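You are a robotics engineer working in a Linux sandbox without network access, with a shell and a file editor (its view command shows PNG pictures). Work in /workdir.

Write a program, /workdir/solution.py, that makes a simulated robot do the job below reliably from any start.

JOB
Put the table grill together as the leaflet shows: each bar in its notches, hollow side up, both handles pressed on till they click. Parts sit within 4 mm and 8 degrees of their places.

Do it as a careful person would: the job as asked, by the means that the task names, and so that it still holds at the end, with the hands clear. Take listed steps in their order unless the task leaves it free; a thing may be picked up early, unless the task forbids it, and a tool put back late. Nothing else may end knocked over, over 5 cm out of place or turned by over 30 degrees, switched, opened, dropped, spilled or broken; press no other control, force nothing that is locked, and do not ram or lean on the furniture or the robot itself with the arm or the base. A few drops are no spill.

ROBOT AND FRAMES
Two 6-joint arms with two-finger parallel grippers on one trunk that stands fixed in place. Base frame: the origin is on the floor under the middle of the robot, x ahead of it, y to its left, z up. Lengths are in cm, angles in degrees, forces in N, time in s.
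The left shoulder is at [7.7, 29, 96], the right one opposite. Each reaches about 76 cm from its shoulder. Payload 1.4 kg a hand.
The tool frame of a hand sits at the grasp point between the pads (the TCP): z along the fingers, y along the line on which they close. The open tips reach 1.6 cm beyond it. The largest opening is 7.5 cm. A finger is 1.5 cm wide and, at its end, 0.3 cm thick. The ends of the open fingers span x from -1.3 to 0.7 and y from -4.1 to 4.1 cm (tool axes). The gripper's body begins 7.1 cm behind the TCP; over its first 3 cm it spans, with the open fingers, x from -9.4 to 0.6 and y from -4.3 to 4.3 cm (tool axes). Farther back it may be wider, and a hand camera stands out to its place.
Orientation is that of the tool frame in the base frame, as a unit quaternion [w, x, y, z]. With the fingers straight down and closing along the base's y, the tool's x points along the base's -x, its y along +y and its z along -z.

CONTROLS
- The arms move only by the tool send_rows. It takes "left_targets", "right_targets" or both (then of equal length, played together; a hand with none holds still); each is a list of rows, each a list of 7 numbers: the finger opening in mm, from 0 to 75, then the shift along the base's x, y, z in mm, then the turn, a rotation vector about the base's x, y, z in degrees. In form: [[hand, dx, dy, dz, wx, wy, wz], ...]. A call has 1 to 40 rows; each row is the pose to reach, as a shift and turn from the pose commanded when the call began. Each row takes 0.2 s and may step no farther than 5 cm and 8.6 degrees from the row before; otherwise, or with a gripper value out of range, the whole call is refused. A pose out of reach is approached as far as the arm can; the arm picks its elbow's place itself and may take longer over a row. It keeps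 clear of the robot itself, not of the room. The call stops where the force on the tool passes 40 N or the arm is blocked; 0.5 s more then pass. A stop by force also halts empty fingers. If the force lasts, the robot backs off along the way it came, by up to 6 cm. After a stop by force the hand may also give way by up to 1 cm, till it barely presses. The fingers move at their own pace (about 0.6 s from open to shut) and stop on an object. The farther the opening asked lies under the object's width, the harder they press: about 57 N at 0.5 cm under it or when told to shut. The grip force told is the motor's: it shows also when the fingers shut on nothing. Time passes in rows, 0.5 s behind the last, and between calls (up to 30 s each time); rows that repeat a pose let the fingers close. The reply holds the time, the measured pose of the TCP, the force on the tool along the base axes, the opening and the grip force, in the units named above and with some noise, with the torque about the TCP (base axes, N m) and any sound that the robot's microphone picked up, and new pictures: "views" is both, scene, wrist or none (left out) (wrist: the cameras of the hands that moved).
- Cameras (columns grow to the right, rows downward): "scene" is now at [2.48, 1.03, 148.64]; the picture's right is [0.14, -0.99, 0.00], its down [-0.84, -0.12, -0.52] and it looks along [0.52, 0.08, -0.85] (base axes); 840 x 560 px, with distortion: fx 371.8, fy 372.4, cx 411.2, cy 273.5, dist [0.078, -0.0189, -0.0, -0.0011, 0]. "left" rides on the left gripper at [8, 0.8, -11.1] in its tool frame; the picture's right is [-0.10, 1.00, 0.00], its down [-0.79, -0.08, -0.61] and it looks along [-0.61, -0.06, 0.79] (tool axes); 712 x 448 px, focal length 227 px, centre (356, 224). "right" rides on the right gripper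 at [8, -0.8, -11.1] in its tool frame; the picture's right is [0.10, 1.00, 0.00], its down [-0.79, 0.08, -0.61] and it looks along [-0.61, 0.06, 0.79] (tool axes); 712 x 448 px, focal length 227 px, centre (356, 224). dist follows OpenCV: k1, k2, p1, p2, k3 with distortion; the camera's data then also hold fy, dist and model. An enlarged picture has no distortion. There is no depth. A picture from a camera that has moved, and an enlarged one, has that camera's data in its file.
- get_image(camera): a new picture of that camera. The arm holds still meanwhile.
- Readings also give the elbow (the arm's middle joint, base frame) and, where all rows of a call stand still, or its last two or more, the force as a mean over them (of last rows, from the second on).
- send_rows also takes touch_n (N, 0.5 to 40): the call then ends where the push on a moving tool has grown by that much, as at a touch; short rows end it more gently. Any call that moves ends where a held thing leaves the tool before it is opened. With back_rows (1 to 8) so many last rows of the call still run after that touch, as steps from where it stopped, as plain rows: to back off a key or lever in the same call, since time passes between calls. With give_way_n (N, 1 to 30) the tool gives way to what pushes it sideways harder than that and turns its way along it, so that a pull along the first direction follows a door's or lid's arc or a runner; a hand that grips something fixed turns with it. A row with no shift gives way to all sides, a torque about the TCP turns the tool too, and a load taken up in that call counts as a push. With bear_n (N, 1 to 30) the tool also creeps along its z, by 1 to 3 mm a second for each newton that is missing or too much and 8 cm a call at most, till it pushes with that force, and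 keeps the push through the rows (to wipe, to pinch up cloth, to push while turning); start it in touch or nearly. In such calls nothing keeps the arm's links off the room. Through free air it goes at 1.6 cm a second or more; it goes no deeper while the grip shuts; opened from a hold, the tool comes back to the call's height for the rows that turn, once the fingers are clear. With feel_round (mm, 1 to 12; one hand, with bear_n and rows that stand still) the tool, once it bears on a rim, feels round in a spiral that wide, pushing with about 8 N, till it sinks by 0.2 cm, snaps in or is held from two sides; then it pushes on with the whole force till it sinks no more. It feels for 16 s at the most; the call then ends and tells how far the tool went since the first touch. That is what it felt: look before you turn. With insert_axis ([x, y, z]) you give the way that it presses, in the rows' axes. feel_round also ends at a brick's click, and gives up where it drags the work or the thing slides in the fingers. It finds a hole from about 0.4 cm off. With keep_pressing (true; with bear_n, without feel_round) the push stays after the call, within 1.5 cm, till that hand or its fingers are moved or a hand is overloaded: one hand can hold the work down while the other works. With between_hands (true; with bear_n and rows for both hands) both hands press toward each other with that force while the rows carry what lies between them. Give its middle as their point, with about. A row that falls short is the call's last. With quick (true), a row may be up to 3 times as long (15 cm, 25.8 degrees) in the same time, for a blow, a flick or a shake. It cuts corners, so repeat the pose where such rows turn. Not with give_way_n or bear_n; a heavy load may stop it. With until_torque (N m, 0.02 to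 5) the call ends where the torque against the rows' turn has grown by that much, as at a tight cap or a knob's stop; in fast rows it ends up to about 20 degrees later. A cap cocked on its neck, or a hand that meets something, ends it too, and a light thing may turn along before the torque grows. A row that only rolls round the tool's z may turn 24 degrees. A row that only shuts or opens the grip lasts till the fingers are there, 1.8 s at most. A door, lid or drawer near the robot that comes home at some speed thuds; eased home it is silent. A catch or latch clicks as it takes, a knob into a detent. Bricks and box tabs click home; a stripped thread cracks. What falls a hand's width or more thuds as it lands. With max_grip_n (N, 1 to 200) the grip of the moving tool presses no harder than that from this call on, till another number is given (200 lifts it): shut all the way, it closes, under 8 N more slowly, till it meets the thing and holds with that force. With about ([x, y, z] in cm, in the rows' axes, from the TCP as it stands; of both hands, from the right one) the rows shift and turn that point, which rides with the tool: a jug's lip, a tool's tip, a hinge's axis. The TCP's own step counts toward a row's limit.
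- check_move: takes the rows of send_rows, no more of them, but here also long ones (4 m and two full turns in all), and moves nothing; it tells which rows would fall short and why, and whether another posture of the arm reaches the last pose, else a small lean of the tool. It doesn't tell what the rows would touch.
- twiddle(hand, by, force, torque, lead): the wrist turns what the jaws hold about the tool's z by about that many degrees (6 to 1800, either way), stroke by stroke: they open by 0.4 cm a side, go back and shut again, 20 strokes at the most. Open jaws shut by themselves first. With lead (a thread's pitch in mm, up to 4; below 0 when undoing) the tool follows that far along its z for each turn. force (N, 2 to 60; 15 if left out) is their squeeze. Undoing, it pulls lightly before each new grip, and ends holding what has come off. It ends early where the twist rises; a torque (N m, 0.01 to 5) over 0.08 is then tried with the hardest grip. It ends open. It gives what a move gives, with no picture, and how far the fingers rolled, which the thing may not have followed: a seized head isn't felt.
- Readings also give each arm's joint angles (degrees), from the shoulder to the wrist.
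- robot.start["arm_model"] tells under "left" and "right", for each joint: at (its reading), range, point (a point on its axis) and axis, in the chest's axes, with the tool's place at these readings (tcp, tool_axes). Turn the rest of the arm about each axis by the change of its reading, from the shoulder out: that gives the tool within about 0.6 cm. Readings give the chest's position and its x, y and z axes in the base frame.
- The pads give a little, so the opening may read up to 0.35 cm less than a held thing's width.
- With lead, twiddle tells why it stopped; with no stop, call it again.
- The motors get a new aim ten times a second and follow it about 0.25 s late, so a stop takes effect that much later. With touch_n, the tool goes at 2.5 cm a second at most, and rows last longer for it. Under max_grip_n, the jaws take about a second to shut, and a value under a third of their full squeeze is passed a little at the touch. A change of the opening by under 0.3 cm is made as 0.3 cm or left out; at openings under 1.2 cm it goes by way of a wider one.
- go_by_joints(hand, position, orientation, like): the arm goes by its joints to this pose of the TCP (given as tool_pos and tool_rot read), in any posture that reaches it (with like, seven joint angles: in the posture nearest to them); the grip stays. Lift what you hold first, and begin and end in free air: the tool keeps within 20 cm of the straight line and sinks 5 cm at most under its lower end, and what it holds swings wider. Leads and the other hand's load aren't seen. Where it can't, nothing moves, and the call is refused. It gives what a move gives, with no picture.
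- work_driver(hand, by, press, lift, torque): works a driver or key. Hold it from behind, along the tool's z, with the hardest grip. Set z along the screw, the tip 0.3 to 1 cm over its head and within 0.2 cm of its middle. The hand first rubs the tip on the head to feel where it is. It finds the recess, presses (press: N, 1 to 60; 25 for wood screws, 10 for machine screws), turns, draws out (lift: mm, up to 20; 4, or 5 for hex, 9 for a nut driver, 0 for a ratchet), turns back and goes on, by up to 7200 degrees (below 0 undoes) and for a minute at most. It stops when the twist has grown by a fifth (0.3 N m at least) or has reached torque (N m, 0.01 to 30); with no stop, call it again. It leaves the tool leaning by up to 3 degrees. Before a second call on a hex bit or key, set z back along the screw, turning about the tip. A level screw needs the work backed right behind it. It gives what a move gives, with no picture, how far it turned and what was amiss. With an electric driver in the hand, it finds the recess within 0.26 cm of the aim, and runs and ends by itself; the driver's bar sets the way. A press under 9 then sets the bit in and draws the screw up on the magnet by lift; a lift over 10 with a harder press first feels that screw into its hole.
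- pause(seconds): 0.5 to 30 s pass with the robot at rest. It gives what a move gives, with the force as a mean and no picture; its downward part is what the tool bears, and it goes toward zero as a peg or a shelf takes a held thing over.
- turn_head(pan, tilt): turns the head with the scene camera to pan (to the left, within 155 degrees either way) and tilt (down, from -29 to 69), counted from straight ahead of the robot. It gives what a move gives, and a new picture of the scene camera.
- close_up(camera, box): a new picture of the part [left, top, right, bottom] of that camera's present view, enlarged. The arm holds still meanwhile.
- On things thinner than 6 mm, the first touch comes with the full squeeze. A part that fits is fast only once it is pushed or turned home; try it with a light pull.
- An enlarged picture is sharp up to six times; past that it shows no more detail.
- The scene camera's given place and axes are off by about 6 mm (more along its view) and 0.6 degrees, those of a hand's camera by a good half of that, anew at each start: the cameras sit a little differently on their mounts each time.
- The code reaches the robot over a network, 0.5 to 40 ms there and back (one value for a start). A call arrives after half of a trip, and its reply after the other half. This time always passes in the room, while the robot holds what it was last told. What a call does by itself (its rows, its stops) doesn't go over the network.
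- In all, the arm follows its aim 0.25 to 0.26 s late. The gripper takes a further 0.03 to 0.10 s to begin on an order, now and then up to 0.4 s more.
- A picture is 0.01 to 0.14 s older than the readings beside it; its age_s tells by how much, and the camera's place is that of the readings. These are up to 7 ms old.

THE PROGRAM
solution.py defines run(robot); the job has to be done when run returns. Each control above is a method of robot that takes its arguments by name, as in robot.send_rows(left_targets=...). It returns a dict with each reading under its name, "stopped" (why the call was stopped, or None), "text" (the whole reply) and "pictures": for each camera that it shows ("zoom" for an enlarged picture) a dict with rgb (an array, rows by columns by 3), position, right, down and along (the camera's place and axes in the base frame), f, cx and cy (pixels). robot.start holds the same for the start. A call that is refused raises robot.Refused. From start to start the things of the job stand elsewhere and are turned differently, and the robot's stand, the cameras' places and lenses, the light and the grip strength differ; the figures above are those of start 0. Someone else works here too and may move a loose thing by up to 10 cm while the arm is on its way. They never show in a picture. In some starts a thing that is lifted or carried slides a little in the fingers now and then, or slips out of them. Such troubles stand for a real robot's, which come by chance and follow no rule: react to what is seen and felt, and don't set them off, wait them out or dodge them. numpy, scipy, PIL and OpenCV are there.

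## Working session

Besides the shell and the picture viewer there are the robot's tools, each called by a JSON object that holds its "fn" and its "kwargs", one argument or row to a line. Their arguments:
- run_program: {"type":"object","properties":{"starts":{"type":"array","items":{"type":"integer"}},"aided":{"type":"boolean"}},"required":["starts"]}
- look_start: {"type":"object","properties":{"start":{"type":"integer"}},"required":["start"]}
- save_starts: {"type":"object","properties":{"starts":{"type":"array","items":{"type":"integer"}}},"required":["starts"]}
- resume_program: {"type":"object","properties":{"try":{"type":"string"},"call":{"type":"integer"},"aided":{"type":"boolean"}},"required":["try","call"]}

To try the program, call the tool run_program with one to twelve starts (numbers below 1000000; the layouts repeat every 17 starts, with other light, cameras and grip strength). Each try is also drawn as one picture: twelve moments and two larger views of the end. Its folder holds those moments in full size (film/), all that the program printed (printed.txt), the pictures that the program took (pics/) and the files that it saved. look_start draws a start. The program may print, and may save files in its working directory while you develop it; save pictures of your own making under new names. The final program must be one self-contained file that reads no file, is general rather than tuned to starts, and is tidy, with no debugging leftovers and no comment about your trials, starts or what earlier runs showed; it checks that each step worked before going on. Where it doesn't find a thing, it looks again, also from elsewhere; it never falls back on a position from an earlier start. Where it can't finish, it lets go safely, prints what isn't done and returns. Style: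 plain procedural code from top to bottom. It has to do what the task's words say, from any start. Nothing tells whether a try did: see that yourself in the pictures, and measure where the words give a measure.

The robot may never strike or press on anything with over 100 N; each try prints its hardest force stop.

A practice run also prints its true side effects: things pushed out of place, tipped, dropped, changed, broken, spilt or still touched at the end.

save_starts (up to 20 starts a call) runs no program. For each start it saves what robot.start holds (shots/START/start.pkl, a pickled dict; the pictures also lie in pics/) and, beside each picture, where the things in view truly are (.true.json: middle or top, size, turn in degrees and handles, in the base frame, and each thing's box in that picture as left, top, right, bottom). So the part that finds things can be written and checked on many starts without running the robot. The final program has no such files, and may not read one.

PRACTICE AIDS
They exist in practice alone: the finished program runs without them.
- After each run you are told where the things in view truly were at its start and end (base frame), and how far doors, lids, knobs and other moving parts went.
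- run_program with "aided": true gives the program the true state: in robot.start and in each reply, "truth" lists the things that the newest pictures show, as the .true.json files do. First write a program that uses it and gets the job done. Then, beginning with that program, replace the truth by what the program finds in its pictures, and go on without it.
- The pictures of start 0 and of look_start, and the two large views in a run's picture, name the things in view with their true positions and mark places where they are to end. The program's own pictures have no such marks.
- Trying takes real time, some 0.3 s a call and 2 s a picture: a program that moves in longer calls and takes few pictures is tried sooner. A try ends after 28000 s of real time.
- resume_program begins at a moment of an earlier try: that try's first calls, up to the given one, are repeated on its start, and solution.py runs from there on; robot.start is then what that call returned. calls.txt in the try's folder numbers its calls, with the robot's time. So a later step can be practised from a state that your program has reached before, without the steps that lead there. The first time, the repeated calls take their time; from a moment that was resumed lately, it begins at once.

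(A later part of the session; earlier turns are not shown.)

```bash
cd /workdir; cat src/p1.py src/p2.py
```

```text
"""Assembles the table grill: ash pan, coal grate, grease cup, gutter, six bars, two handles.

The scene camera finds the parts. The hand cameras match edge models of them to
guide each grasp and each placing. Lengths are in cm, angles in degrees, and a
pose is a 4 x 4 matrix in the base frame.
"""
import functools
import itertools
import operator

import cv2
import numpy as np
from numpy.linalg import inv, norm
from scipy.spatial import ConvexHull
from scipy.spatial.transform import Rotation

TABLE = 74.0
RANDOM = np.random.default_rng(0)
first, second = operator.itemgetter(0), operator.itemgetter(1)


class Trouble(Exception):
    """A step did not go as planned."""


# ---------------------------------------------------------------- poses

def pose(place=(0, 0, 0), turn=(0, 0, 0)):
    matrix = np.eye(4)
    matrix[:3, :3] = Rotation.from_rotvec(np.radians(turn)).as_matrix()
    matrix[:3, 3] = place
    return matrix


def flat(x, y, z, yaw=0.0):
    return pose((x, y, z), (0, 0, yaw))


def yaw_of(matrix):
    return np.degrees(np.arctan2(matrix[1, 0], matrix[0, 0]))


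def moved(matrix, step):
    """The pose shifted by step[:3] and turned about its own origin by step[3:]."""
    result = pose(turn=step[3:] if len(step) > 3 else (0, 0, 0)) @ matrix
    result[:3, 3] = matrix[:3, 3] + step[:3]
    return result


def step_between(start, end):
    turn = Rotation.from_matrix(end[:3, :3] @ start[:3, :3].T).as_rotvec()
    return np.r_[end[:3, 3] - start[:3, 3], np.degrees(turn)]


def apply(matrix, points):
    return points @ matrix[:3, :3].T + matrix[:3, 3]


# ---------------------------------------------------------------- shapes, as lists of convex solids

def box(xs, ys, zs):
    return np.array(list(itertools.product(xs, ys, zs)), float)


def prism(xs, outline):
    return np.array([(x, y, z) for x in xs for y, z in outline], float)


def rod(x, y, profile, sides=24):
    angles = np.arange(sides) * 2 * np.pi / sides
    return np.array([(x + r * np.cos(a), y + r * np.sin(a), z) for r, z in profile for a in angles])


def ring(x, y, radii, zs, sides=24, arc=(0, 360)):
    """Pieces of a round wall; each overlaps the next, so that the outside counts as smooth."""
    angles = np.radians(arc[0] + np.arange(sides + 2) * (arc[1] - arc[0]) / sides)
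    return [np.array([(x + r * np.cos(a), y + r * np.sin(a), z)
                      for r, count in zip(radii, (2, 3)) for z in zs for a in angles[i:i + count]])
            for i in range(sides)]


def tray(half_x, half_y, height, wall, corner):
    x, y = half_x - corner, half_y - corner
    solids = [box((-x, x), (-half_y, half_y), (0, .2)), box((-half_x, half_x), (-y, y), (0, .2))]
    for k in (1, -1):
        solids += [box((k * (half_x - wall), k * half_x), (-y, y), (0, height)),
                   box((-x, x), (k * (half_y - wall), k * half_y), (0, height))]
    for i, (cx, cy) in enumerate([(x, y), (-x, y), (-x, -y), (x, -y)]):
        solids += ring(cx, cy, (corner - wall, corner), (0, height), 4, (90 * i, 90 * i + 90))
    return solids


NOTCHES = (np.arange(6) - 2.5) * 3.6
RIM = 10.5


def grill_shape():
    """The origin is on the table under the middle of the body; the cup holder points to -x."""
    solids = [box((-7.9, 7.9), (-11.2, 11.2), (3.5, 3.9)), box((-12.8, -7.9), (-2.6, 2.6), (2.6, 3.0)),
              box((-7.95, -7.8), (3.4, 9.03), (4.5, 5.9))] + ring(-10.3, 0, (2.2, 2.38), (3.0, 3.7))
    for k in (1, -1):
        wall = (k * 7.52, k * 7.9)
        solids += [box((-7.9, 7.9), (k * 10.82, k * 11.2), (3.5, RIM)),
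                   box(wall, (-11.2, 11.2), (3.5, 9.42)),
                   box((-7.52, 7.52), (k * 9.0, k * 10.82), (3.9, 6.3)),
                   box((k * 6.05, k * 7.4), (-4.9, 4.9), (3.9, 4.7)),
                   box((-1.7, 1.7), (k * 11.2, k * 16), (7.0, 7.4)),
                   rod(0, k * 14.33, [(.4, 7.4), (.4, 9.2), (.25, 9.4)], 16),
                   box((-11.1, -7.9), (k * 9.02, k * 11.1), (6.8, 7.12)),
                   box((-11.1, -10.83), (k * 9.02, k * 11.1), (6.8, 7.94)),
                   box((-11.1, -7.9), (k * 10.78, k * 11.1), (6.8, 7.94))]
        solids += [prism(wall, [(y, 9.42), (y + 1.08, RIM), (y + 2.52, RIM), (y + 3.6, 9.42)])
                   for y in NOTCHES[:-1]]
        for j in (1, -1):
            solids += [prism(wall, [(j * 9, 9.42), (j * 10.08, RIM), (j * 11.2, RIM), (j * 11.2, 9.42)]),
                       rod(j * 6.2, k * 9.5, [(.8, 0), (.8, .4)], 16),
                       box((j * 5.6, j * 6.8), (k * 8.9, k * 10.1), (.4, 3.5))]
    return solids


def grate_shape():
    return ([box((k * 6.1, k * 7.1), (-10.4, 10.4), (0, .33)) for k in (1, -1)]
            + [box((-6.1, 6.1), (y - .4, y + .4), (0, .33)) for y in range(-10, 11, 2)]
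            + [box((-.41, .41), (-2.38, 2.38), (.33, 2.3))])


def bar_shape():
    solids = []
    for k in (1, -1):
        solids += [prism((-9.5, 9.5), [(k * .82, 2.12), (k * 1.025, 2.12), (k * 1.025, 1.31), (k * .82, 1.45)]),
                   prism((-9.5, 9.5), [(k * 1.025, 1.31), (k * .82, 1.45), (0, .7), (0, .34)])]
        solids += [prism((j * 6.95, j * 7.26), [(0, 0), (k * 1.025, 0), (k * 1.025, 1.31), (0, .34)]) for j in (1, -1)]
    return solids


def finger_shapes(opening):
    """Both fingers in the tool frame."""
    tip = [(x, y, z) for x, z in ((.62, 1.42), (-.67, 1.59), (-1.15, .6)) for y in (0, .2)]
    middle = box((.62, -3.07), (0, .84), (-1.7,))
    root = box((.62, -5.6), (0, 2.48), (-5.4,))
    return [(solid + (0, opening / 2 + .06, 0)) * (1, k, 1)
            for k in (1, -1) for solid in (np.vstack([tip, middle]), np.vstack([middle, root]))]


def depth(shape, points):
    """How far each point lies outside the shape; negative inside."""
    planes = shape['planes']
    return np.maximum.reduceat(points @ planes[:, :3].T + planes[:, 3], shape['starts'], 1).min(1)


def make_shape(solids, spacing=.5):
    """Bounding planes of the solids, and short pieces of those edges that show from outside."""
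    planes, starts, rows = [], [], []
    for corners in solids:
        hull = ConvexHull(corners)
        faces = hull.equations
        starts.append(len(planes))
        planes += list(faces[np.unique(faces.round(4), axis=0, return_index=True)[1]])
        for face, (triangle, neighbours) in enumerate(zip(hull.simplices, hull.neighbors)):
            for k, other in enumerate(neighbours):
                if other > face and faces[face, :3] @ faces[other, :3] < .9999:
                    a, b = corners[np.delete(triangle, k)]
                    count = max(1, round(norm(b - a) / spacing))
                    rows += [np.r_[a + (b - a) * (i + .5) / count, (b - a) / count, faces[face, :3], faces[other, :3]]
                             for i in range(count)]
    rows = np.array(sorted(rows, key=lambda row: -row[6:9] @ row[9:]))
    rows = rows[np.unique(rows[:, :3].round(2), axis=0, return_index=True)[1]]
    shape = {'solids': solids, 'corners': np.vstack(solids), 'planes': np.array(planes), 'starts': np.array(starts)}
    points, along, normal, normal2 = np.split(rows, 4, axis=1)
    across = np.cross(along, normal) / norm(along, axis=1)[:, None]
    filled = sum(depth(shape, points + .03 * (np.cos(a) * normal + np.sin(a) * across)) < 1e-6
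                 for a in (np.arange(24) + .5) * np.pi / 12)
    smooth = (normal * normal2).sum(1) > .9
    keep = np.where(smooth, filled <= 12, (abs(filled - 12) > 1) & (filled < 24))
    shape.update(points=points[keep], along=along[keep], normal=normal[keep], normal2=normal2[keep],
                 smooth=smooth[keep], radius=norm(points, axis=1).max(),
                 middle=np.array([0, 0, points[:, 2].min() + points[:, 2].max()]) / 2)
    return shape


# A handle has its origin at its middle and its bore towards -z; all others at their underside.
SHAPES = {
    'grill': make_shape(grill_shape()),
    'pan': make_shape(tray(5.75, 8.7, 1.8, .14, .65) + [box((-.27, .27), (-2.5, 2.5), (.2, 2.15))]),
    'grate': make_shape(grate_shape()),
    'cup': make_shape(ring(0, 0, (1.8, 1.97), (.5, 3.5)) + [rod(0, 0, [(1.83, 0), (1.97, .5), (1.97, .52)])], .3),
    'gutter': make_shape(tray(10.5, 1.2, 1.6, .11, .3), .4),
    'bar': make_shape(bar_shape(), .4),
    'handle': make_shape([rod(0, 0, [(1.4, -2.3), (1.4, -.2)]), rod(0, 0, [(.5, -2.35), (.5, -2.2)], 12),
                          rod(0, 0, [(1.4, -.2), (1.49, 1.3), (1.3, 2.02), (.01, 2.3)])], .25),
}
MAST = make_shape([box((-5, 4), (-10.5, 10.5), (148, 156.5)), rod(-4.3, 0, [(3.6, 96), (3.6, 154)], 8)], 20)
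COUNTS = {'grill': 1, 'pan': 1, 'grate': 1, 'cup': 1, 'gutter': 1, 'bar': 6, 'handle': 2}
WEIGHTS = {'pan': 2.1, 'grate': 5.0, 'cup': .4, 'gutter': .5, 'bar': 1.2, 'handle': .2}  # in N
ROUND, LONG, FLAT = ('cup', 'handle'), ('gutter', 'bar'), ('pan', 'grate')

# How a part can lie on the table, as its roll about x; the usual lie comes first.
ROLLS = {'grill': (0,), 'pan': (0,), 'grate': (0,), 'cup': (0, 90, -90, 180), 'gutter': (0, 90, -90, 180),
         'bar': (0, 90, -90, 180), 'handle': (88.5, -88.5, 0)}


def ends_of(kind):
    """The shape of a long part with only the edges at its two ends."""
    shape = SHAPES[kind]
    keep = abs(shape['points']).max(1) > shape['points'].max() - .15
    return {**shape, **{key: shape[key][keep] for key in ('points', 'along', 'normal', 'normal2', 'smooth')}}


@functools.lru_cache
def rolled(kind, roll):
    """The pose of a rolled part with its middle over the origin and its lowest point at that level."""
    turn, shape = pose(turn=(roll, 0, 0)), SHAPES[kind]
    return moved(turn, (0, -apply(turn, shape['middle'])[1], -apply(turn, shape['corners'])[:, 2].min()))


def resting(kind, x, y, yaw, roll=None):
    """The pose of a part that lies on the table."""
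    return flat(x, y, TABLE, yaw) @ rolled(kind, ROLLS[kind][0] if roll is None else roll)


# ---------------------------------------------------------------- matching edge models to pictures

BLURS = (6, 3, 1.5)  # in pixels, for the stages of a search


def make_view(picture, screens=()):
    """The camera's data, the log picture, maps of edge strength, and the parts of the robot that are in the way."""
    camera = pose(picture['position'])
    axes = np.column_stack([picture['right'], picture['down'], picture['along']])
    camera[:3, :3] = Rotation.from_matrix(axes).as_matrix()
    image = cv2.GaussianBlur(np.log(np.float32(picture['rgb']) + 20), (0, 0), .8)
    noise = 3 * np.median(norm(image[::3, 1:] - image[::3, :-1], axis=2))
    return {'pose': camera, 'image': image, 'noise': noise, 'f': picture['f'],
            'centre': np.array([picture['cx'], picture['cy']]) - .5, 'distortion': picture.get('dist', (0, 0))[:2],
            'size': np.array(image.shape[1::-1]), 'screens': screens}


def edge_maps(view):
    """For each blur and each of eight directions, how strong such edges are around each pixel, from 0 to 255."""
    if 'edges' not in view:
        dx, dy = (cv2.Sobel(view['image'], -1, k, 1 - k) / 8 for k in (1, 0))
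        xx, yy, xy = (dx * dx).sum(2), (dy * dy).sum(2), (dx * dy).sum(2)
        angle = np.arctan2(2 * xy, xx - yy)
        strength = (xx + yy) / (xx + yy + view['noise'] ** 2 + .03 ** 2)
        view['edges'] = np.zeros((len(BLURS), 8, *angle.shape), np.uint8)
        for k in range(8):
            sharp = strength * np.exp(4 * np.cos(angle - np.float32(k * np.pi / 4)) - 4)
            view['edges'][:, k] = [np.uint8(255 * np.sqrt(cv2.GaussianBlur(sharp, (0, 0), blur))) for blur in BLURS]
    return view['edges']


def project(view, points):
    local = apply(inv(view['pose']), points)
    return view['centre'] + view['f'] * local[..., :2] / np.maximum(local[..., 2:], .5)


def sample(view, layer, points):
    """What a layer of the picture shows at these rows of points."""
    return cv2.remap(layer, np.float32(project(view, points)), None, cv2.INTER_LINEAR, borderMode=cv2.BORDER_REPLICATE)


def hidden(shape, place, eye, points):
    """Which points the shape at this place hides from the eye."""
    eye, points = apply(inv(place), eye), apply(inv(place), points)
    rays = points - eye
    nearest = np.clip(-(rays @ eye) / (rays * rays).sum(1), 0, 1)
    near = norm(eye + nearest[:, None] * rays, axis=1) < shape['radius']
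    planes = shape['planes']
    slope = rays[near] @ planes[:, :3].T
    with np.errstate(all='ignore'):
        crossing = -(planes[:, :3] @ eye + planes[:, 3] + .03) / slope
    enter = np.maximum.reduceat(np.where(slope < 0, crossing, -np.inf), shape['starts'], 1)
    leave = np.minimum.reduceat(np.where(slope > 0, crossing, np.inf), shape['starts'], 1)
    near[near] = (np.maximum(enter, 0) < np.minimum(leave, 1)).any(1)
    return near


def visible_edges(view, bodies, screens=(), outline_only=False):
    """Points, three pixels apart, and directions of the edges seen on bodies, given as (shape, pose)."""
    eye, found = view['pose'][:3, 3], []
    for shape, place in bodies:
        sight = apply(inv(place), eye) - shape['points']
        outline = ((sight * shape['normal']).sum(1) > 0) != ((sight * shape['normal2']).sum(1) > 0)
        keep = outline if outline_only else outline | ~shape['smooth']
        found.append(np.hstack([apply(place, shape['points'][keep]), shape['along'][keep] @ place[:3, :3].T]))
    edges = np.vstack(found)
    edges = edges[(edges[:, :3] - eye) @ view['pose'][:3, 2] > 2]
    ends = np.r_[0, np.cumsum(norm(project(view, edges[:, :3] + edges[:, 3:] / 2)
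                                   - project(view, edges[:, :3] - edges[:, 3:] / 2), axis=1))]
    piece, part = np.divmod(np.interp(np.arange(0, ends[-1], 3), ends, np.arange(len(ends))), 1)
    edges = edges[piece.astype(int)]
    edges[:, :3] += (part[:, None] - .5) * edges[:, 3:]
    pixels = project(view, edges[:, :3])
    edges = edges[((pixels > 3) & (pixels < view['size'] - 4)).all(1)]
    for shape, place in [*view['screens'], *screens, *bodies]:
        edges = edges[~hidden(shape, place, eye, edges[:, :3])]
    return edges


def share_seen(view, shape, place, screens):
    """How much of a shape is in view, of all that the first screen alone would leave."""
    seen, whole = (len(visible_edges(view, [(shape, place)], these)) for these in (screens, screens[:1]))
    return seen / max(whole, 1)


def linearise(view, edges, frame):
    """Pixels and normals of edges given in a frame, and how the pixels follow a step of that frame."""
    points = apply(frame, edges[:, :3])
    pixels = project(view, points)
    tangent = project(view, points + .01 * edges[:, 3:] @ frame[:3, :3].T) - pixels
    normal = tangent[:, ::-1] * (1, -1) / (norm(tangent, axis=1)[:, None] + 1e-9)
    shift = np.stack([project(view, points + .01 * axis) - pixels for axis in np.eye(3)], 2) / .01
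    spin = np.radians(np.cross((points - frame[:3, 3])[:, None], shift))
    return pixels, normal, np.concatenate([shift, spin], 2)


def edge_peaks(view, pixels, normal, reach):
    """Offsets and weights of the picture's edges along each normal."""
    offsets = np.arange(-reach - 1, reach + 1.01, .5)
    line = pixels[:, None] + offsets[:, None] * normal[:, None]
    profile = 0
    for side in (-1.5, 0, 1.5):
        at = np.float32(line + side * normal[:, None, ::-1] * (1, -1))
        profile += cv2.remap(view['image'], at, None, cv2.INTER_CUBIC, borderMode=cv2.BORDER_REPLICATE) / 3
    slope = norm(profile[:, 2:] - profile[:, :-2], axis=2)
    before, middle, after = slope[:, :-2], slope[:, 1:-1], slope[:, 2:]
    peak = (middle > before) & (middle >= after) & (middle > view['noise'])
    offsets = offsets[2:-2] + .25 * (before - after) / np.minimum(before - 2 * middle + after, -1e-9)
    return np.where(peak, offsets, 0), np.where(peak, middle ** 2 / (middle ** 2 + .01), 0)


def search(view, edges, frame, spread):
    """A rough match by a narrowing random search; spread holds the likely error of each coordinate."""
    edges = edges[RANDOM.permutation(len(edges))[:250]]
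    pixels, normal, slopes = linearise(view, edges, frame)
    direction = np.round(np.arctan2(normal[:, 1], normal[:, 0]) * 8 / np.pi).astype(int) % 8
    slopes = np.float32(slopes * spread).transpose(1, 2, 0)
    scale = np.sqrt((slopes ** 2).mean((0, 2)))
    tries = RANDOM.normal(size=(2500, 6)).astype(np.float32)
    for (blur, maps), _ in itertools.product(zip(BLURS, edge_maps(view)), range(2)):
        u, v = (np.clip(pixels[:, k] + tries @ slopes[k] + .5, 0, view['size'][k] - 1).astype(int) for k in (0, 1))
        score = maps[direction, v, u].mean(1) / 255 - .002 * (tries ** 2).sum(1)
        best = tries[np.argsort(-score)[:60]]
        jitter = RANDOM.normal(size=(900, 6)) * np.minimum(.7 * blur / (scale + 1e-9), .5)
        tries = np.float32(np.vstack([best, np.repeat(best, 15, 0) + jitter]))
    return moved(frame, best[0] * spread)


def refine(view, edges, frame, prior, spread, widths):
    """Gauss-Newton match with soft choice among edges; gives the frame and the share that matched."""
    for width in widths:
        pixels, normal, slopes = linearise(view, edges, frame)
        slopes = (slopes * normal[:, :, None]).sum(1) * spread
        offsets, strengths = edge_peaks(view, pixels, normal, int(3 * width + 1))
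        start, step = step_between(prior, frame) / spread, np.zeros(6)
        for _ in range(4):
            weights = strengths * np.exp(-.5 * ((offsets - (slopes @ step)[:, None]) / width) ** 2)
            total = weights.sum(1)
            wanted = (weights * offsets).sum(1) / (total + 1e-9)
            weighted = slopes.T * total / (total + .15)
            step = np.linalg.solve(weighted @ slopes + 2 * np.eye(6), weighted @ wanted - 2 * start)
        frame = moved(frame, step * spread)
    return frame, np.mean(total / (total + .15))


def fit(view, bodies, frame, spread, screens=(), rough=True, outline_only=False):
    """Moves the bodies as one, with the frame, to where the picture shows them.

    Gives the frame's new pose and the share of the edges that matched."""
    spread, prior, score = np.array(spread, float) + 1e-4, frame, 0.0
    for stage in range(0 if rough else 1, 3):
        change = frame @ inv(prior)
        edges = visible_edges(view, [(shape, change @ place) for shape, place in bodies], screens, outline_only)
        if len(edges) < 20:
            return prior, 0.0
        edges = np.hstack([apply(inv(frame), edges[:, :3]), edges[:, 3:] @ frame[:3, :3]])
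        if stage == 0:
            frame = search(view, edges, frame, spread)
        else:
            frame, score = refine(view, edges, frame, prior, spread, (2.5, 1.8) if stage == 1 else (1.2, .9, .8))
    return frame, score


def fit_part(view, kind, place, spread, screens, rough=True):
    return fit(view, [(SHAPES[kind], place)], place, spread, screens, rough)


def match(view, shape, place, screens):
    """The share of a shape's edges that the picture shows right at this place."""
    return fit(view, [(shape, place)], place, np.zeros(6), screens, rough=False)[1]


def drain_hole(view, place, screens):
    """From 1 if the gutter's drain hole shows where it should to -1 if it doesn't; 0 if it would be hidden."""
    eye, mouths = view['pose'][:3, 3], apply(place, box((0,), (0,), (-.05, .25)))
    if any(hidden(shape, other, eye, mouths).all() for shape, other in [(SHAPES['gutter'], place), *screens]):
        return 0
    spots = box(np.linspace(-.2, .2, 9), (0,), (.1,))[:, None] + box((0, .55, -.55), (0,), (0,))
    colours = sample(view, view['image'], apply(place, spots))
    return np.clip((norm(colours[:, 1:] - colours[:, :1], axis=2).min(1).max() - .14) / .05, -1, 1)


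def likeness(view, kind, place, screens):
    """How well the picture shows the part at this place; a long one's ends count for half."""
    shapes = [SHAPES[kind]]
    if kind in LONG and len(visible_edges(view, [(ends_of(kind), place)], screens)) >= 20:
        shapes.append(ends_of(kind))
    return np.mean([match(view, shape, place, screens) for shape in shapes])


def evidence(view, kind, place, screens):
    """How much of the picture's detail speaks for the part at this place."""
    share = likeness(view, kind, place, screens) + (.12 * drain_hole(view, place, screens) if kind == 'gutter' else 0)
    return (share - .5) * len(visible_edges(view, [(SHAPES[kind], place)], screens))
```

```bash
cd /workdir; cat src/p3.py src/p4.py
```

```text
# ---------------------------------------------------------------- the survey of the table

CELL = .25
GRID = np.stack(np.meshgrid(np.arange(22, 94, CELL), np.arange(-60, 66, CELL), indexing='ij'), 2)
ON_TABLE = (.6, .6, .06, .3, .3, 5)  # likely errors of a part that lies flat
ASKEW = (.7, .7, .7, 7, 7, 5)  # and of one that lies on something


def top_view(view, layer, height):
    """A layer of the picture as seen from above, true for things at this height over the table."""
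    return sample(view, layer, np.dstack([GRID, np.full(GRID.shape[:2], TABLE + height)]))


def enlarged(robot, whole, corners):
    """An enlarged picture of the scene camera that covers these points."""
    offsets = project(whole, corners) - whole['centre']
    squares = (offsets ** 2).sum(1, keepdims=True) / whole['f'] ** 2
    pixels = whole['centre'] + offsets * (1 + whole['distortion'][0] * squares + whole['distortion'][1] * squares ** 2)
    low, high = np.maximum(pixels.min(0), 0), np.minimum(pixels.max(0), whole['size'])
    return robot.close_up(camera='scene', box=[int(v) for v in (*low, *high)])['pictures']['zoom']


def stitched(tiles):
    """Joins enlarged pictures that were taken from one place."""
    f = max(tile['f'] for tile in tiles)
    corners = np.array([(np.array([u, v]) - (tile['cx'], tile['cy'])) * f / tile['f']
                        for tile in tiles for u, v in ((0, 0), tile['rgb'].shape[1::-1])])
    centre, size = -corners.min(0), np.ptp(corners, axis=0).astype(int)
    total, weights = 0, 1e-6
    for tile in tiles:
        scale = f / tile['f']
        shift = centre - .5 - scale * (np.array([tile['cx'], tile['cy']]) - .5)
        ramp = np.minimum(np.arange(tile['rgb'].shape[1]), np.arange(tile['rgb'].shape[1])[::-1]) + 1.
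        layers = np.dstack([tile['rgb'], np.ones(tile['rgb'].shape[:2], np.uint8)]) * np.float32(ramp[:, None])
        layers = cv2.warpAffine(layers, np.column_stack([scale * np.eye(2), shift]), tuple(size), flags=cv2.INTER_CUBIC)
        total, weights = total + layers[..., :3], weights + np.maximum(layers[..., 3:], 0)
    return dict(tiles[0], rgb=np.clip(total / weights, 0, 255), f=f, cx=centre[0], cy=centre[1])


def enlarged_view(robot, whole, regions):
    """One enlarged view of all these regions, with the pose and the screens of the whole view."""
    view = make_view(stitched([enlarged(robot, whole, corners) for corners in regions]), whole['screens'])
    return {**view, 'pose': whole['pose']}


def colour_layers(view, region=True):
    """How much each pixel looks like steel, copper or black paint, judged against the wood in a region of the grid."""
    image, clear = view['image'], np.float32(1 - covered(view, view['screens']))
    clear[[0, -1]] = clear[:, [0, -1]] = 0
    in_sight = (top_view(view, clear, 0) > .5) & region
    middle = in_sight & (abs(GRID - (48, 2)) < (16, 35)).all(2)
    warmth, light = image[..., 0] - image[..., 2], image[..., 1]
    warmth, light = (clear * (layer - np.median(top_view(view, layer, 0)[middle])) for layer in (warmth, light))
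    steel, copper = np.clip(-warmth / .15 - .3, 0, 1), np.clip(warmth / .15 - .6, 0, 1)
    black = steel * np.clip(-light / .3 - .7, 0, 1)
    odd = np.maximum(steel, copper) > .8
    wood = np.uint8(in_sight & (top_view(view, np.float32(~odd & (light > -.3)), 0) > .5))
    wood = cv2.erode(wood, np.ones((5, 5), np.uint8))
    labels, stats = cv2.connectedComponentsWithStats(wood)[1:3]
    large = (wood > 0) & (stats[labels, cv2.CC_STAT_AREA] > stats[1:, cv2.CC_STAT_AREA].max() / 10)
    return {'grill': black, 'pan': steel, 'grate': steel, 'gutter': steel, 'bar': steel,
            'cup': copper, 'handle': copper, 'odd': odd, 'dim': light < -.12, 'clear': clear,
            'table': in_sight * silhouette(wood.shape[::-1], [np.argwhere(large)[:, ::-1]])}


def silhouette(size, outlines):
    mask = np.zeros(size[::-1], np.uint8)
    for pixels in outlines:
        cv2.fillConvexPoly(mask, cv2.convexHull(np.int32(pixels * 8)), 1, shift=3)
    return mask


def covered(view, bodies):
    outlines = [project(view, apply(place, solid)) for shape, place in bodies for solid in shape['solids']]
    return silhouette(view['size'], outlines)


def unexplained(view, things):
    """The pixels that belong to none of these things."""
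    return cv2.dilate(covered(view, bodies_of(things)), np.ones((7, 7), np.uint8)) == 0


def contrast_mask(mask, width):
    """Weights that take the mean inside the mask less the mean of a band around it."""
    band = cv2.dilate(mask, np.ones((2 * width + 1,) * 2, np.uint8)) - mask
    return np.float32(mask / max(mask.sum(), 1) - band / max(band.sum(), 1))


def guesses(view, kind, colours, table):
    """Poses on the table where the colours suit this kind of part, best first."""
    height, eye = (6 if kind == 'grill' else 1.3), view['pose'][:3, 3]
    top, (x, y) = top_view(view, colours, height), GRID[table > 0].mean(0)
    half = int((SHAPES[kind]['radius'] + 3) / CELL)
    yaws = {'grill': range(-40, 41, 5), 'cup': [0], 'handle': range(0, 180, 20)}.get(kind, range(0, 180, 4))
    scores = []
    for yaw in yaws:
        rays = [apply(resting(kind, x, y, yaw), solid) - eye for solid in SHAPES[kind]['solids']]
        shadows = [eye + ray * (TABLE + height - eye[2]) / ray[:, 2:] - (x, y, 0) for ray in rays]
        mask = silhouette((2 * half + 1,) * 2, [shadow[:, 1::-1] / CELL + half for shadow in shadows])
        scores.append(cv2.filter2D(top, -1, contrast_mask(mask, 4)))
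    best, which = np.max(scores, 0) * table * (GRID[..., 0] < 88), np.argmax(scores, 0)
    found = []
    while best.max() > .25 and len(found) < COUNTS[kind] + (4 if kind in LONG else 2):
        cell = np.unravel_index(best.argmax(), best.shape)
        found.append(resting(kind, *GRID[cell], yaws[which[cell]]))
        outline = (apply(found[-1], SHAPES[kind]['corners'])[:, :2] - GRID[0, 0]) / CELL
        best[cv2.dilate(silhouette(best.shape[::-1], [outline[:, ::-1]]), np.ones((7, 7), np.uint8)) > 0] = 0
    return found


def obstacle_points(view, things):
    """Points on whatever else stands on the table: columns that are unlike bare wood from foot to top."""
    layers, unknown = view['layers'], unexplained(view, things)
    tops = cv2.morphologyEx(np.float32(layers['odd'] & unknown), cv2.MORPH_OPEN, np.ones((7, 7), np.uint8))
    sides = np.float32((layers['odd'] | layers['dim']) & unknown)
    standing, heights = layers['table'] > 0, np.zeros(GRID.shape[:2])
    for height in np.arange(0, 8.1, .5):
        standing &= top_view(view, sides, height) > .5
        heights[standing & (top_view(view, tops, height) > .5)] = height
    heights, cells = cv2.dilate(heights, np.ones((3, 3), np.uint8))[::3, ::3], GRID[::3, ::3]
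    return np.vstack([np.column_stack([cells[heights > drop], TABLE + heights[heights > drop] - drop])
                      for drop in np.arange(0, 8, 1.5)])


def new_thing(kind, place, view=None):
    return {'kind': kind, 'pose': place, 'slot': None, 'seen_in': view}


def bodies_of(things):
    return [(SHAPES[thing['kind']], thing['pose']) for thing in things]


def assembly(world):
    """The grill and the parts that sit in it."""
    return [thing for thing in world['things'] if thing['kind'] == 'grill' or thing['slot'] is not None]


def scene_view(robot, world, pan):
    """One large picture of the table, with the camera's pose trued up on the grill, and the grill's pose."""
    if world['has_head']:
        world['scene'] = make_view(robot.turn_head(pan=pan, tilt=55)['pictures']['scene'])
    view = enlarged_view(robot, world['scene'], [box((24, 95), ys, (TABLE,)) for ys in ((0, 66), (-60, 8))])
    known, bodies, layers = world['things'][0]['pose'], bodies_of(assembly(world)), colour_layers(view)
    fits = [fit(view, [(shape, guess @ inv(known) @ place) for shape, place in bodies], guess, (1, 1, 1.2, .8, .8, 3))
            for guess in [known, *guesses(view, 'grill', layers['grill'], layers['table'])]]
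    seen, score = max(fits, key=second)
    if score < .5:
        raise Trouble('the grill is not to be seen')
    grill = resting('grill', *seen[:2, 3], yaw_of(seen))
    view['pose'] = world['scene']['pose'] = grill @ inv(seen) @ view['pose']
    view['layers'] = colour_layers(view)
    return view, grill


def overlap(thing, other):
    """Whether a part would share its room with another."""
    points = apply(inv(other['pose']) @ thing['pose'], SHAPES[thing['kind']]['points'])
    corners = SHAPES[other['kind']]['corners']
    return ((points > corners.min(0) - .2) & (points < corners.max(0) + .2)).all(1).mean() > .3


def is_propped(kind, place, others):
    """Whether a part at this place stays above the table and touches something that could hold it askew."""
    points = apply(place, SHAPES[kind]['points'])
    return points[:, 2].min() > TABLE - .5 and any(gap_to(shape, other, points) < .7 for shape, other in others)


def best_lie(view, kind, place, screens):
    """The most likely pose for a part about here, which may lie any way up, flat or askew."""
    x, y, _ = apply(place, SHAPES[kind]['middle'])
    starts = [resting(kind, x, y, yaw_of(place) + turn, roll) for roll in ROLLS[kind]
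              for turn in (range(0, 180, 30) if kind in ROUND and roll % 180 else [0])]
    fits = [(fit_part(view, kind, start, ON_TABLE, screens)[0], 1) for start in starts]
    fits.append((fit_part(view, kind, starts[0], ON_TABLE, screens, rough=False)[0], .9))
    for start in starts * (kind not in ROUND):
        found = fit_part(view, kind, moved(start, (0, 0, 1)), ASKEW, screens)[0]
        fits.append((found, .7 if is_propped(kind, found, screens) else .2))
    return max(fits, key=lambda item: item[1] * evidence(view, kind, item[0], screens))[0]


def in_plain_view(view, kind, place):
    """Whether neither the robot nor the picture's border hides much of a part at this place."""
    return sample(view, view['layers']['clear'], apply(place, SHAPES[kind]['points'])[None]).mean() > .85


def sightings(view, things, fallen):
    """Rated candidates for the parts that are missing from things: those that lie as usual, or those that fell."""
    layers, screens, unknown, found = view['layers'], bodies_of(things), unexplained(view, things), []
    for kind in missing(things):
        shape, colours = SHAPES[kind], layers[kind] * unknown if fallen else layers[kind]
        for guess in guesses(view, kind, colours, layers['table']):
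            if fallen:
                places = [best_lie(view, kind, guess, screens)]
            else:  # a wide search can end on the gap between two parts, so the narrow one is a second choice
                starts = [guess, moved(guess, (0, 0, 0, 0, 0, 180))] if kind == 'handle' else [guess]
                fits = [[fit_part(view, kind, start, ON_TABLE, screens, rough) for start in starts]
                        for rough in (True, False)]
                places = [max(choices, key=second)[0] for choices in fits]
            for place, cost in zip(places, (0, .15)):
                score = match(view, shape, place, screens)
                colour = (contrast_mask(covered(view, [(shape, place)]), 6) * colours).sum()
                likely = score > .52 and score + colour > 1.13 or fallen and score > .65 and colour > .15
                if likely and in_plain_view(view, kind, place):
                    rating = likeness(view, kind, place, screens) + min(colour, .6) - cost
                    found.append((rating, new_thing(kind, place, view if 'by_hand' in view else None)))
    return found


def completed(things, candidates):
    """These things, and the best of the candidates that are still missing and have room."""
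    things = list(things)
    for _, thing in sorted(candidates, key=first, reverse=True):
        if thing['kind'] in missing(things) and not any(overlap(thing, other) for other in things[1:]):
            things.append(thing)
    return things


def missing(things):
    return [kind for kind, count in COUNTS.items() if sum(thing['kind'] == kind for thing in things) < count]


# ---------------------------------------------------------------- the arms

UPPER, FORE, WRIST, HAND, OFFSET, BEND = 26.4, 25.22, 7.38, 16.65, 4.4, 13.76
LOW = np.array([-148, -88, 24, -88, 2, -118.])  # the elbow stays bent, as a straight arm can get stuck
HIGH = np.array([173, 118, 175, 88, 178, 118.])
BODY_FRONT = 15.3  # low down, the hand has to stay ahead of this x
SHUT = .03  # fingers that are closer than this hold nothing
PARKED = np.array([-65, 10, 85, 70, 90, 0.])  # out of the view of a camera on the head
STOWED = np.array([-130, 22, 80, 60, 90, 0.])  # and of one that is fixed behind the robot
STIFFNESS = np.array([80, 80, 80, 10, 10, 10.])  # in N m per radian
PLAY = np.array([.18, .1, .04, .05, .05, .05])  # how far a link can be to either side of its motor
FRICTION = np.array([.6, .4, .85, .85, .72, .7])  # how far a moving link trails its command
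LOAD_FRICTION = np.array([0, 3.5, .5, .4, .65, 0])  # how that grows with the joint's give under load
SCATTER = np.array([.08, .15, .25, .2, .12, .12])  # how much it differs from move to move
TOLERANCE = np.array([.05, .05, .2, .9, .9, .45])
MISREADING = np.array([.7, 1.2, 1.2, 2, 2, 2.5, .8, .8, .6])  # likely error of each joint and of the arm's place


def tool(place, yaw, tilt):
    """Fingers down and closing across the yaw, then tilted forward about their closing line."""
    return flat(*place, yaw) @ pose(turn=(0, 180 - tilt, 0))


def forward(side, joints):
    pitch = joints[1] + joints[2] + joints[3]
    links = np.radians([joints[1], joints[1] + joints[2] - BEND, pitch])
    lengths = (UPPER, FORE, WRIST)
    return (flat(6, 30 * side, 96, -side * joints[0])
            @ pose((2 + np.sin(links) @ lengths, 0, np.cos(links) @ lengths), (0, pitch, 0))
            @ pose(turn=(side * (90 - joints[4]), 0, 0)) @ pose(turn=(0, 0, -side * joints[5]))
            @ pose((OFFSET, 0, HAND)))


def inverse(side, poses):
    """Joint angles for an array of tool poses, and the reach that is to spare."""
    x, y, z, place = np.moveaxis(poses[..., :3, :], -1, 0)
    wrist = place - HAND * z - OFFSET * x - (6, 30 * side, 96)
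    bearing = np.arctan2(wrist[..., 1], wrist[..., 0])
    ahead = np.stack([np.cos(bearing), np.sin(bearing), 0 * bearing], -1)
    pitch = np.arctan2((z * ahead).sum(-1), z[..., 2]) % (2 * np.pi)
    out = (wrist * ahead).sum(-1) - 2 - WRIST * np.sin(pitch)
    up = wrist[..., 2] - WRIST * np.cos(pitch)
    elbow = np.arccos(np.clip((out ** 2 + up ** 2 - UPPER ** 2 - FORE ** 2) / (2 * UPPER * FORE), -1, .975))
    shoulder = np.arctan2(out, up) - np.arctan2(FORE * np.sin(elbow), UPPER + FORE * np.cos(elbow))
    axis = np.cos(pitch)[..., None] * ahead - np.sin(pitch)[..., None] * (0, 0, 1)
    joints = [-side * bearing, shoulder, elbow, pitch - shoulder - elbow,
              side * np.arcsin(np.clip(np.cross(ahead, z)[..., 2], -1, 1)),
              side * np.arctan2((axis * y).sum(-1), (axis * x).sum(-1))]
    return np.degrees(np.stack(joints, -1)) + (0, 0, BEND, -BEND, 90, 0), UPPER + FORE - np.hypot(out, up)


def true_pose(arm, joints=None):
    """Where the tool really is at these motor angles, as far as the hand camera has shown."""
    joints = arm['joints'] if joints is None else joints
    return moved(forward(arm['side'], joints + arm['error'][:6]), arm['error'][6:])


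def joints_for(arm, poses):
    poses = np.array(poses)
    poses[..., :3, 3] -= arm['error'][6:]
    joints, spare = inverse(arm['side'], poses)
    return joints - arm['error'][:6], spare


def within_limits(joints):
    return np.clip(joints, LOW + 2.5, HIGH - 2.5)


def jacobian(arm, joints, hold=np.eye(4)):
    """How the tool, or a frame that it holds, moves for a degree of each joint."""
    here = true_pose(arm, joints) @ hold
    return np.column_stack([step_between(here, true_pose(arm, joints + .01 * unit) @ hold) / .01 for unit in np.eye(6)])


def give(arm, joints, force):
    """How far each joint yields to a force at the held part, or at the tool."""
    return np.degrees(np.degrees(force @ jacobian(arm, joints, arm['hold'])[:3] / 100) / STIFFNESS)


def new_arm(name, side):
    return {'name': name, 'side': side, 'joints': PARKED, 'error': np.zeros(9), 'extra': np.zeros((3, 6)),
            'opening': 7.5, 'load': None, 'hold': np.eye(4), 'parked': True, 'lost': True, 'clicked': False}


def take_readings(arm, reply):
    name = arm['name']
    motors = np.delete(reply[name + '_joint angles'], 2)
    miss = reply[name + '_tool_pos'] - forward(arm['side'], motors)[:3, 3]
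    arm['motors'] = motors + np.linalg.pinv(jacobian(arm, motors)[:3], .05) @ miss
    arm['joints'] = np.clip(arm['joints'], arm['motors'] - PLAY, arm['motors'] + PLAY)
    arm['gap'] = reply[name + '_opening']


def rows_between(side, start, end):
    """Joint commands that lead from start to end in steps which a row can take."""
    step = step_between(forward(side, start), forward(side, end))
    if norm(step[:3]) < 4.8 and norm(step[3:]) < 6.3:
        return [end]
    return rows_between(side, start, (start + end) / 2) + rows_between(side, (start + end) / 2, end)


def send(robot, arm, commands):
    """Sends joint commands as rows, and notices stops, clicks and a lost load."""
    name, side, commands = arm['name'], arm['side'], np.clip(commands, LOW + .7, HIGH - .7)
    rows = [row for pair in zip([arm['command'], *commands], commands) for row in rows_between(side, *pair)]
    arm['parked'] = False
    while rows:
        batch, rows, origin = rows[:20], rows[20:], forward(side, arm['command'])
        steps = [step_between(origin, forward(side, row)) * (10, 10, 10, 1, 1, 1) for row in batch]
        targets = [[10. * arm['opening'], *step.tolist()] for step in steps]
        reply = robot.send_rows(views='none', **{name + '_targets': targets})
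        take_readings(arm, reply)
        arm['command'] = arm['motors'] if reply['stopped'] else batch[-1]
        arm['clicked'] |= 'snap' in reply['text'] or 'click' in reply['text']
        if arm['load'] and ('left the tool' in reply['text'] or arm['gap'] < max(arm['grasp']['width'] - .7, SHUT)):
            raise Trouble('the %s slipped out of the fingers' % let_go(arm)['kind'])
        if reply['stopped']:
            raise Trouble('the %s arm %s' % (name, reply['stopped']))


def go_by_joints(robot, arm, joints):
    """Moves straight to these joint angles, which also fixes the commanded pose anew."""
    place = forward(arm['side'], joints)
    x, y, z, w = Rotation.from_matrix(place[:3, :3]).as_quat().tolist()
    take_readings(arm, robot.go_by_joints(hand=arm['name'], position=place[:3, 3].tolist(), orientation=[w, x, y, z],
                                          like=np.insert(joints, 2, 0).tolist()))
    arm['command'] = joints


def let_go(arm):
    """Notes that the hand no longer holds its part, and gives that part."""
    thing = arm['load']
    arm.update(load=None, hold=np.eye(4))
    return thing


def weight_of(arm):
    return WEIGHTS[arm['load']['kind']] if arm['load'] else 0


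def command_for(arm, joints, heading=np.zeros(6, int)):
    """The command that bears the load at these angles, and overcomes the friction along the heading."""
    soft = give(arm, joints, (0, 0, -1))
    lead = heading * (FRICTION + LOAD_FRICTION * abs(soft)) + arm['extra'][heading, range(6)]
    return joints - (weight_of(arm) + .3) * soft + lead


def resting_command(arm, joints, heading):
    """The command to rest with. Friction bears part of a heavy load, as a long lead would count as a block."""
    neutral, sinking = command_for(arm, joints), command_for(arm, joints, np.array([0, 1, 1, 1, 0, 0]))
    return neutral + .5 * (weight_of(arm) > 3) * (sinking - neutral) + 2.5 * PLAY * heading


def drive(robot, arm, path, free=True):
    """Follows joint angles and then rests; a move through free air teaches how far to lead each joint."""
    path = within_limits([arm['joints'], *path])
    commands, heading = [], np.zeros(6, int)
    for index, joints in enumerate(path):
        change = path[min(index + 2, len(path) - 1)] - joints
        heading = np.where(abs(change) > .01, np.sign(change), heading).astype(int)
        commands.append(command_for(arm, joints, heading))
    send(robot, arm, commands + [commands[-1]] + [resting_command(arm, path[-1], heading)] * free)
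    arm['joints'] = np.clip(path[max(len(path) - 4, 0)], arm['motors'] - PLAY, arm['motors'] + PLAY)
    if free and abs(path[-1] - arm['joints']).max() > 6:
        go_by_joints(robot, arm, command_for(arm, within_limits(joints_for(arm, true_pose(arm))[0])))
        raise Trouble('the %s arm fell short' % arm['name'])
    if free:
        short = np.clip(path[-1] - arm['joints'], -.8, .8) * abs(heading)
        arm['extra'][heading, range(6)] = np.clip(arm['extra'][heading, range(6)] + .5 * short, -1.2, 1.2)


def push_down(robot, arm, force):
    """Leads the joints just so far that the hand pushes straight down with this force, then eases off."""
    idle, newton = command_for(arm, arm['joints']), give(arm, arm['joints'], (0, 0, -1))
    forces = np.linspace(0, weight_of(arm) + force, int(force / 3) + 4)[1:]
    forces = [*forces, forces[-1], forces[-1], *np.maximum(forces[::-2], weight_of(arm)), weight_of(arm)]
    send(robot, arm, [idle + push * newton for push in forces])


def eased(count):
    return (1 - np.cos(np.pi * np.arange(1, count + 1) / count)) / 2


def line(arm, start, end):
    """Joint angles along a straight line between two tool poses."""
    step = step_between(start, end)
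    count = int(max(norm(step[:3]) / 2.8, norm(step[3:]) / 4)) + 2
    return within_limits(joints_for(arm, [moved(start, share * step) for share in (0, *eased(count))])[0])


def sweep(start, end):
    """Joint angles that change evenly from start to end."""
    count = int(abs((end - start) / (3, 3.5, 4, 4, 4, 4)).max()) + 2
    return start + eased(count)[:, None] * (end - start)


def carried(arm, joints=None):
    """The pose of the held part, or of the tool if it is empty."""
    return true_pose(arm, joints) @ arm['hold']


def tolerance(arm):
    return TOLERANCE * (1, 1, 1, 1, 1, 20 if arm['load'] and arm['load']['kind'] in ROUND else 1)


def misfit(arm, goal, joints=None):
    return norm(step_between(carried(arm, joints), goal) / tolerance(arm))


def fine_step(arm, goal):
    """Joint angles for a nearby goal. On the last bit, only joints that gain more than they scatter take part."""
    slopes = jacobian(arm, arm['joints'], arm['hold']) / tolerance(arm)[:, None]
    miss = step_between(carried(arm), goal) / tolerance(arm)
    sizes, choices = norm(slopes, axis=0), []
    scatter = SCATTER * sizes * (1 if norm(goal[:3, 3] - carried(arm)[:3, 3]) < .8 else .4)
    for used in map(np.array, list(itertools.product((0, 1), repeat=6))[1:]):
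        gain = np.linalg.solve((slopes * used).T @ (slopes * used) + np.diag((.025 * sizes) ** 2), (slopes * used).T)
        choices.append((miss @ (miss - slopes @ gain @ miss) + used @ scatter ** 2, gain))
    gain = min(choices, key=first)[1]
    joints = arm['joints'] + gain @ miss
    return joints + gain @ (step_between(carried(arm, joints), goal) / tolerance(arm))


def glide(robot, arm, joints, free=True):
    """One short and slow move."""
    count = int(norm(carried(arm, joints)[:3, 3] - carried(arm)[:3, 3]) / .8) + 1
    drive(robot, arm, arm['joints'] + eased(count)[:, None] * (joints - arm['joints']), free)


def settle(robot, arm, goal, limit=3.0, rounds=4):
    """Corrects the held part, or the empty tool, towards the goal; tells whether there is no more to gain."""
    for _ in range(rounds):
        joints = fine_step(arm, goal)
        if misfit(arm, goal) ** 2 - misfit(arm, goal, joints) ** 2 < limit ** 2:
            return True
        glide(robot, arm, joints)
    return False


def on_arc(arm, gate, height):
    """The pose about this high over the gate from which the shoulder alone lowers the load through it."""
    slope = jacobian(arm, arm['joints'], arm['hold'])[:, 1]
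    return moved(gate, slope / slope[2] * np.clip(carried(arm)[2, 3] - gate[2, 3], height - .1, height + .3))


def sink(robot, arm, level):
    """Lowers the load to this level with the shoulder alone, whose scatter is then along the way."""
    slope = jacobian(arm, arm['joints'], arm['hold'])[2, 1]
    glide(robot, arm, arm['joints'] + np.eye(6)[1] * (level - carried(arm)[2, 3]) / slope, free=False)


def set_fingers(robot, arm, opening):
    arm['opening'] = opening
    send(robot, arm, [command_for(arm, arm['joints'])] * 3)


@functools.lru_cache
def hand_shape(opening, with_camera=True):
    """Fingers, body and camera in the tool frame, with a margin round all but the fingers."""
    camera = [apply(pose((8.05, 0, -11.06), (0, -37.7, 0)), box((-1.6, 1.6), (-2.5, 2.5), (-3.4, -.2))),
              box((0, 8), (-2, 2), (-15.5, -12.5))]
    return make_shape(finger_shapes(opening) + [box((-9.7, .9), (-4.6, 4.6), (-20, -6.8))] + camera * with_camera, 2)


def hand_view(robot, arm):
    """A picture of the hand camera, and the parts of the hand that screen it."""
    view, place = make_view(robot.get_image(camera=arm['name'])['pictures'][arm['name']]), true_pose(arm)
    view['pose'] = place @ arm['mount']
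    return view, [(hand_shape(round(arm['gap'], 1), False), place)]


def locate(arm, view, screens, things):
    """Matches the known things to a hand picture, and so learns how the arm misreads its pose."""
    if len(visible_edges(view, bodies_of(things), screens)) < 100:
        return screens
    slopes = np.hstack([jacobian(arm, arm['joints']), np.eye(6)[:, :3]])
    doubt = arm['doubt'] + np.diag((.25 * MISREADING) ** 2)
    spread = np.sqrt(np.diag(slopes @ doubt @ slopes.T))
    camera = view['pose']
    frame, score = fit(view, bodies_of(things), camera, spread, screens)
    if score < .45:
        arm['lost'] = True
        raise Trouble('the %s hand camera does not show what it should' % arm['name'])
    view['pose'] = camera @ inv(frame) @ camera
    gain = doubt @ slopes.T @ inv(slopes @ doubt @ slopes.T + 1e-6 * np.eye(6))
    for _ in range(3):
        arm['error'] = arm['error'] + gain @ step_between(true_pose(arm), view['pose'] @ inv(arm['mount']))
    arm['doubt'] = doubt - gain @ slopes @ doubt
    return [(shape, view['pose'] @ inv(camera) @ place) for shape, place in screens]
```

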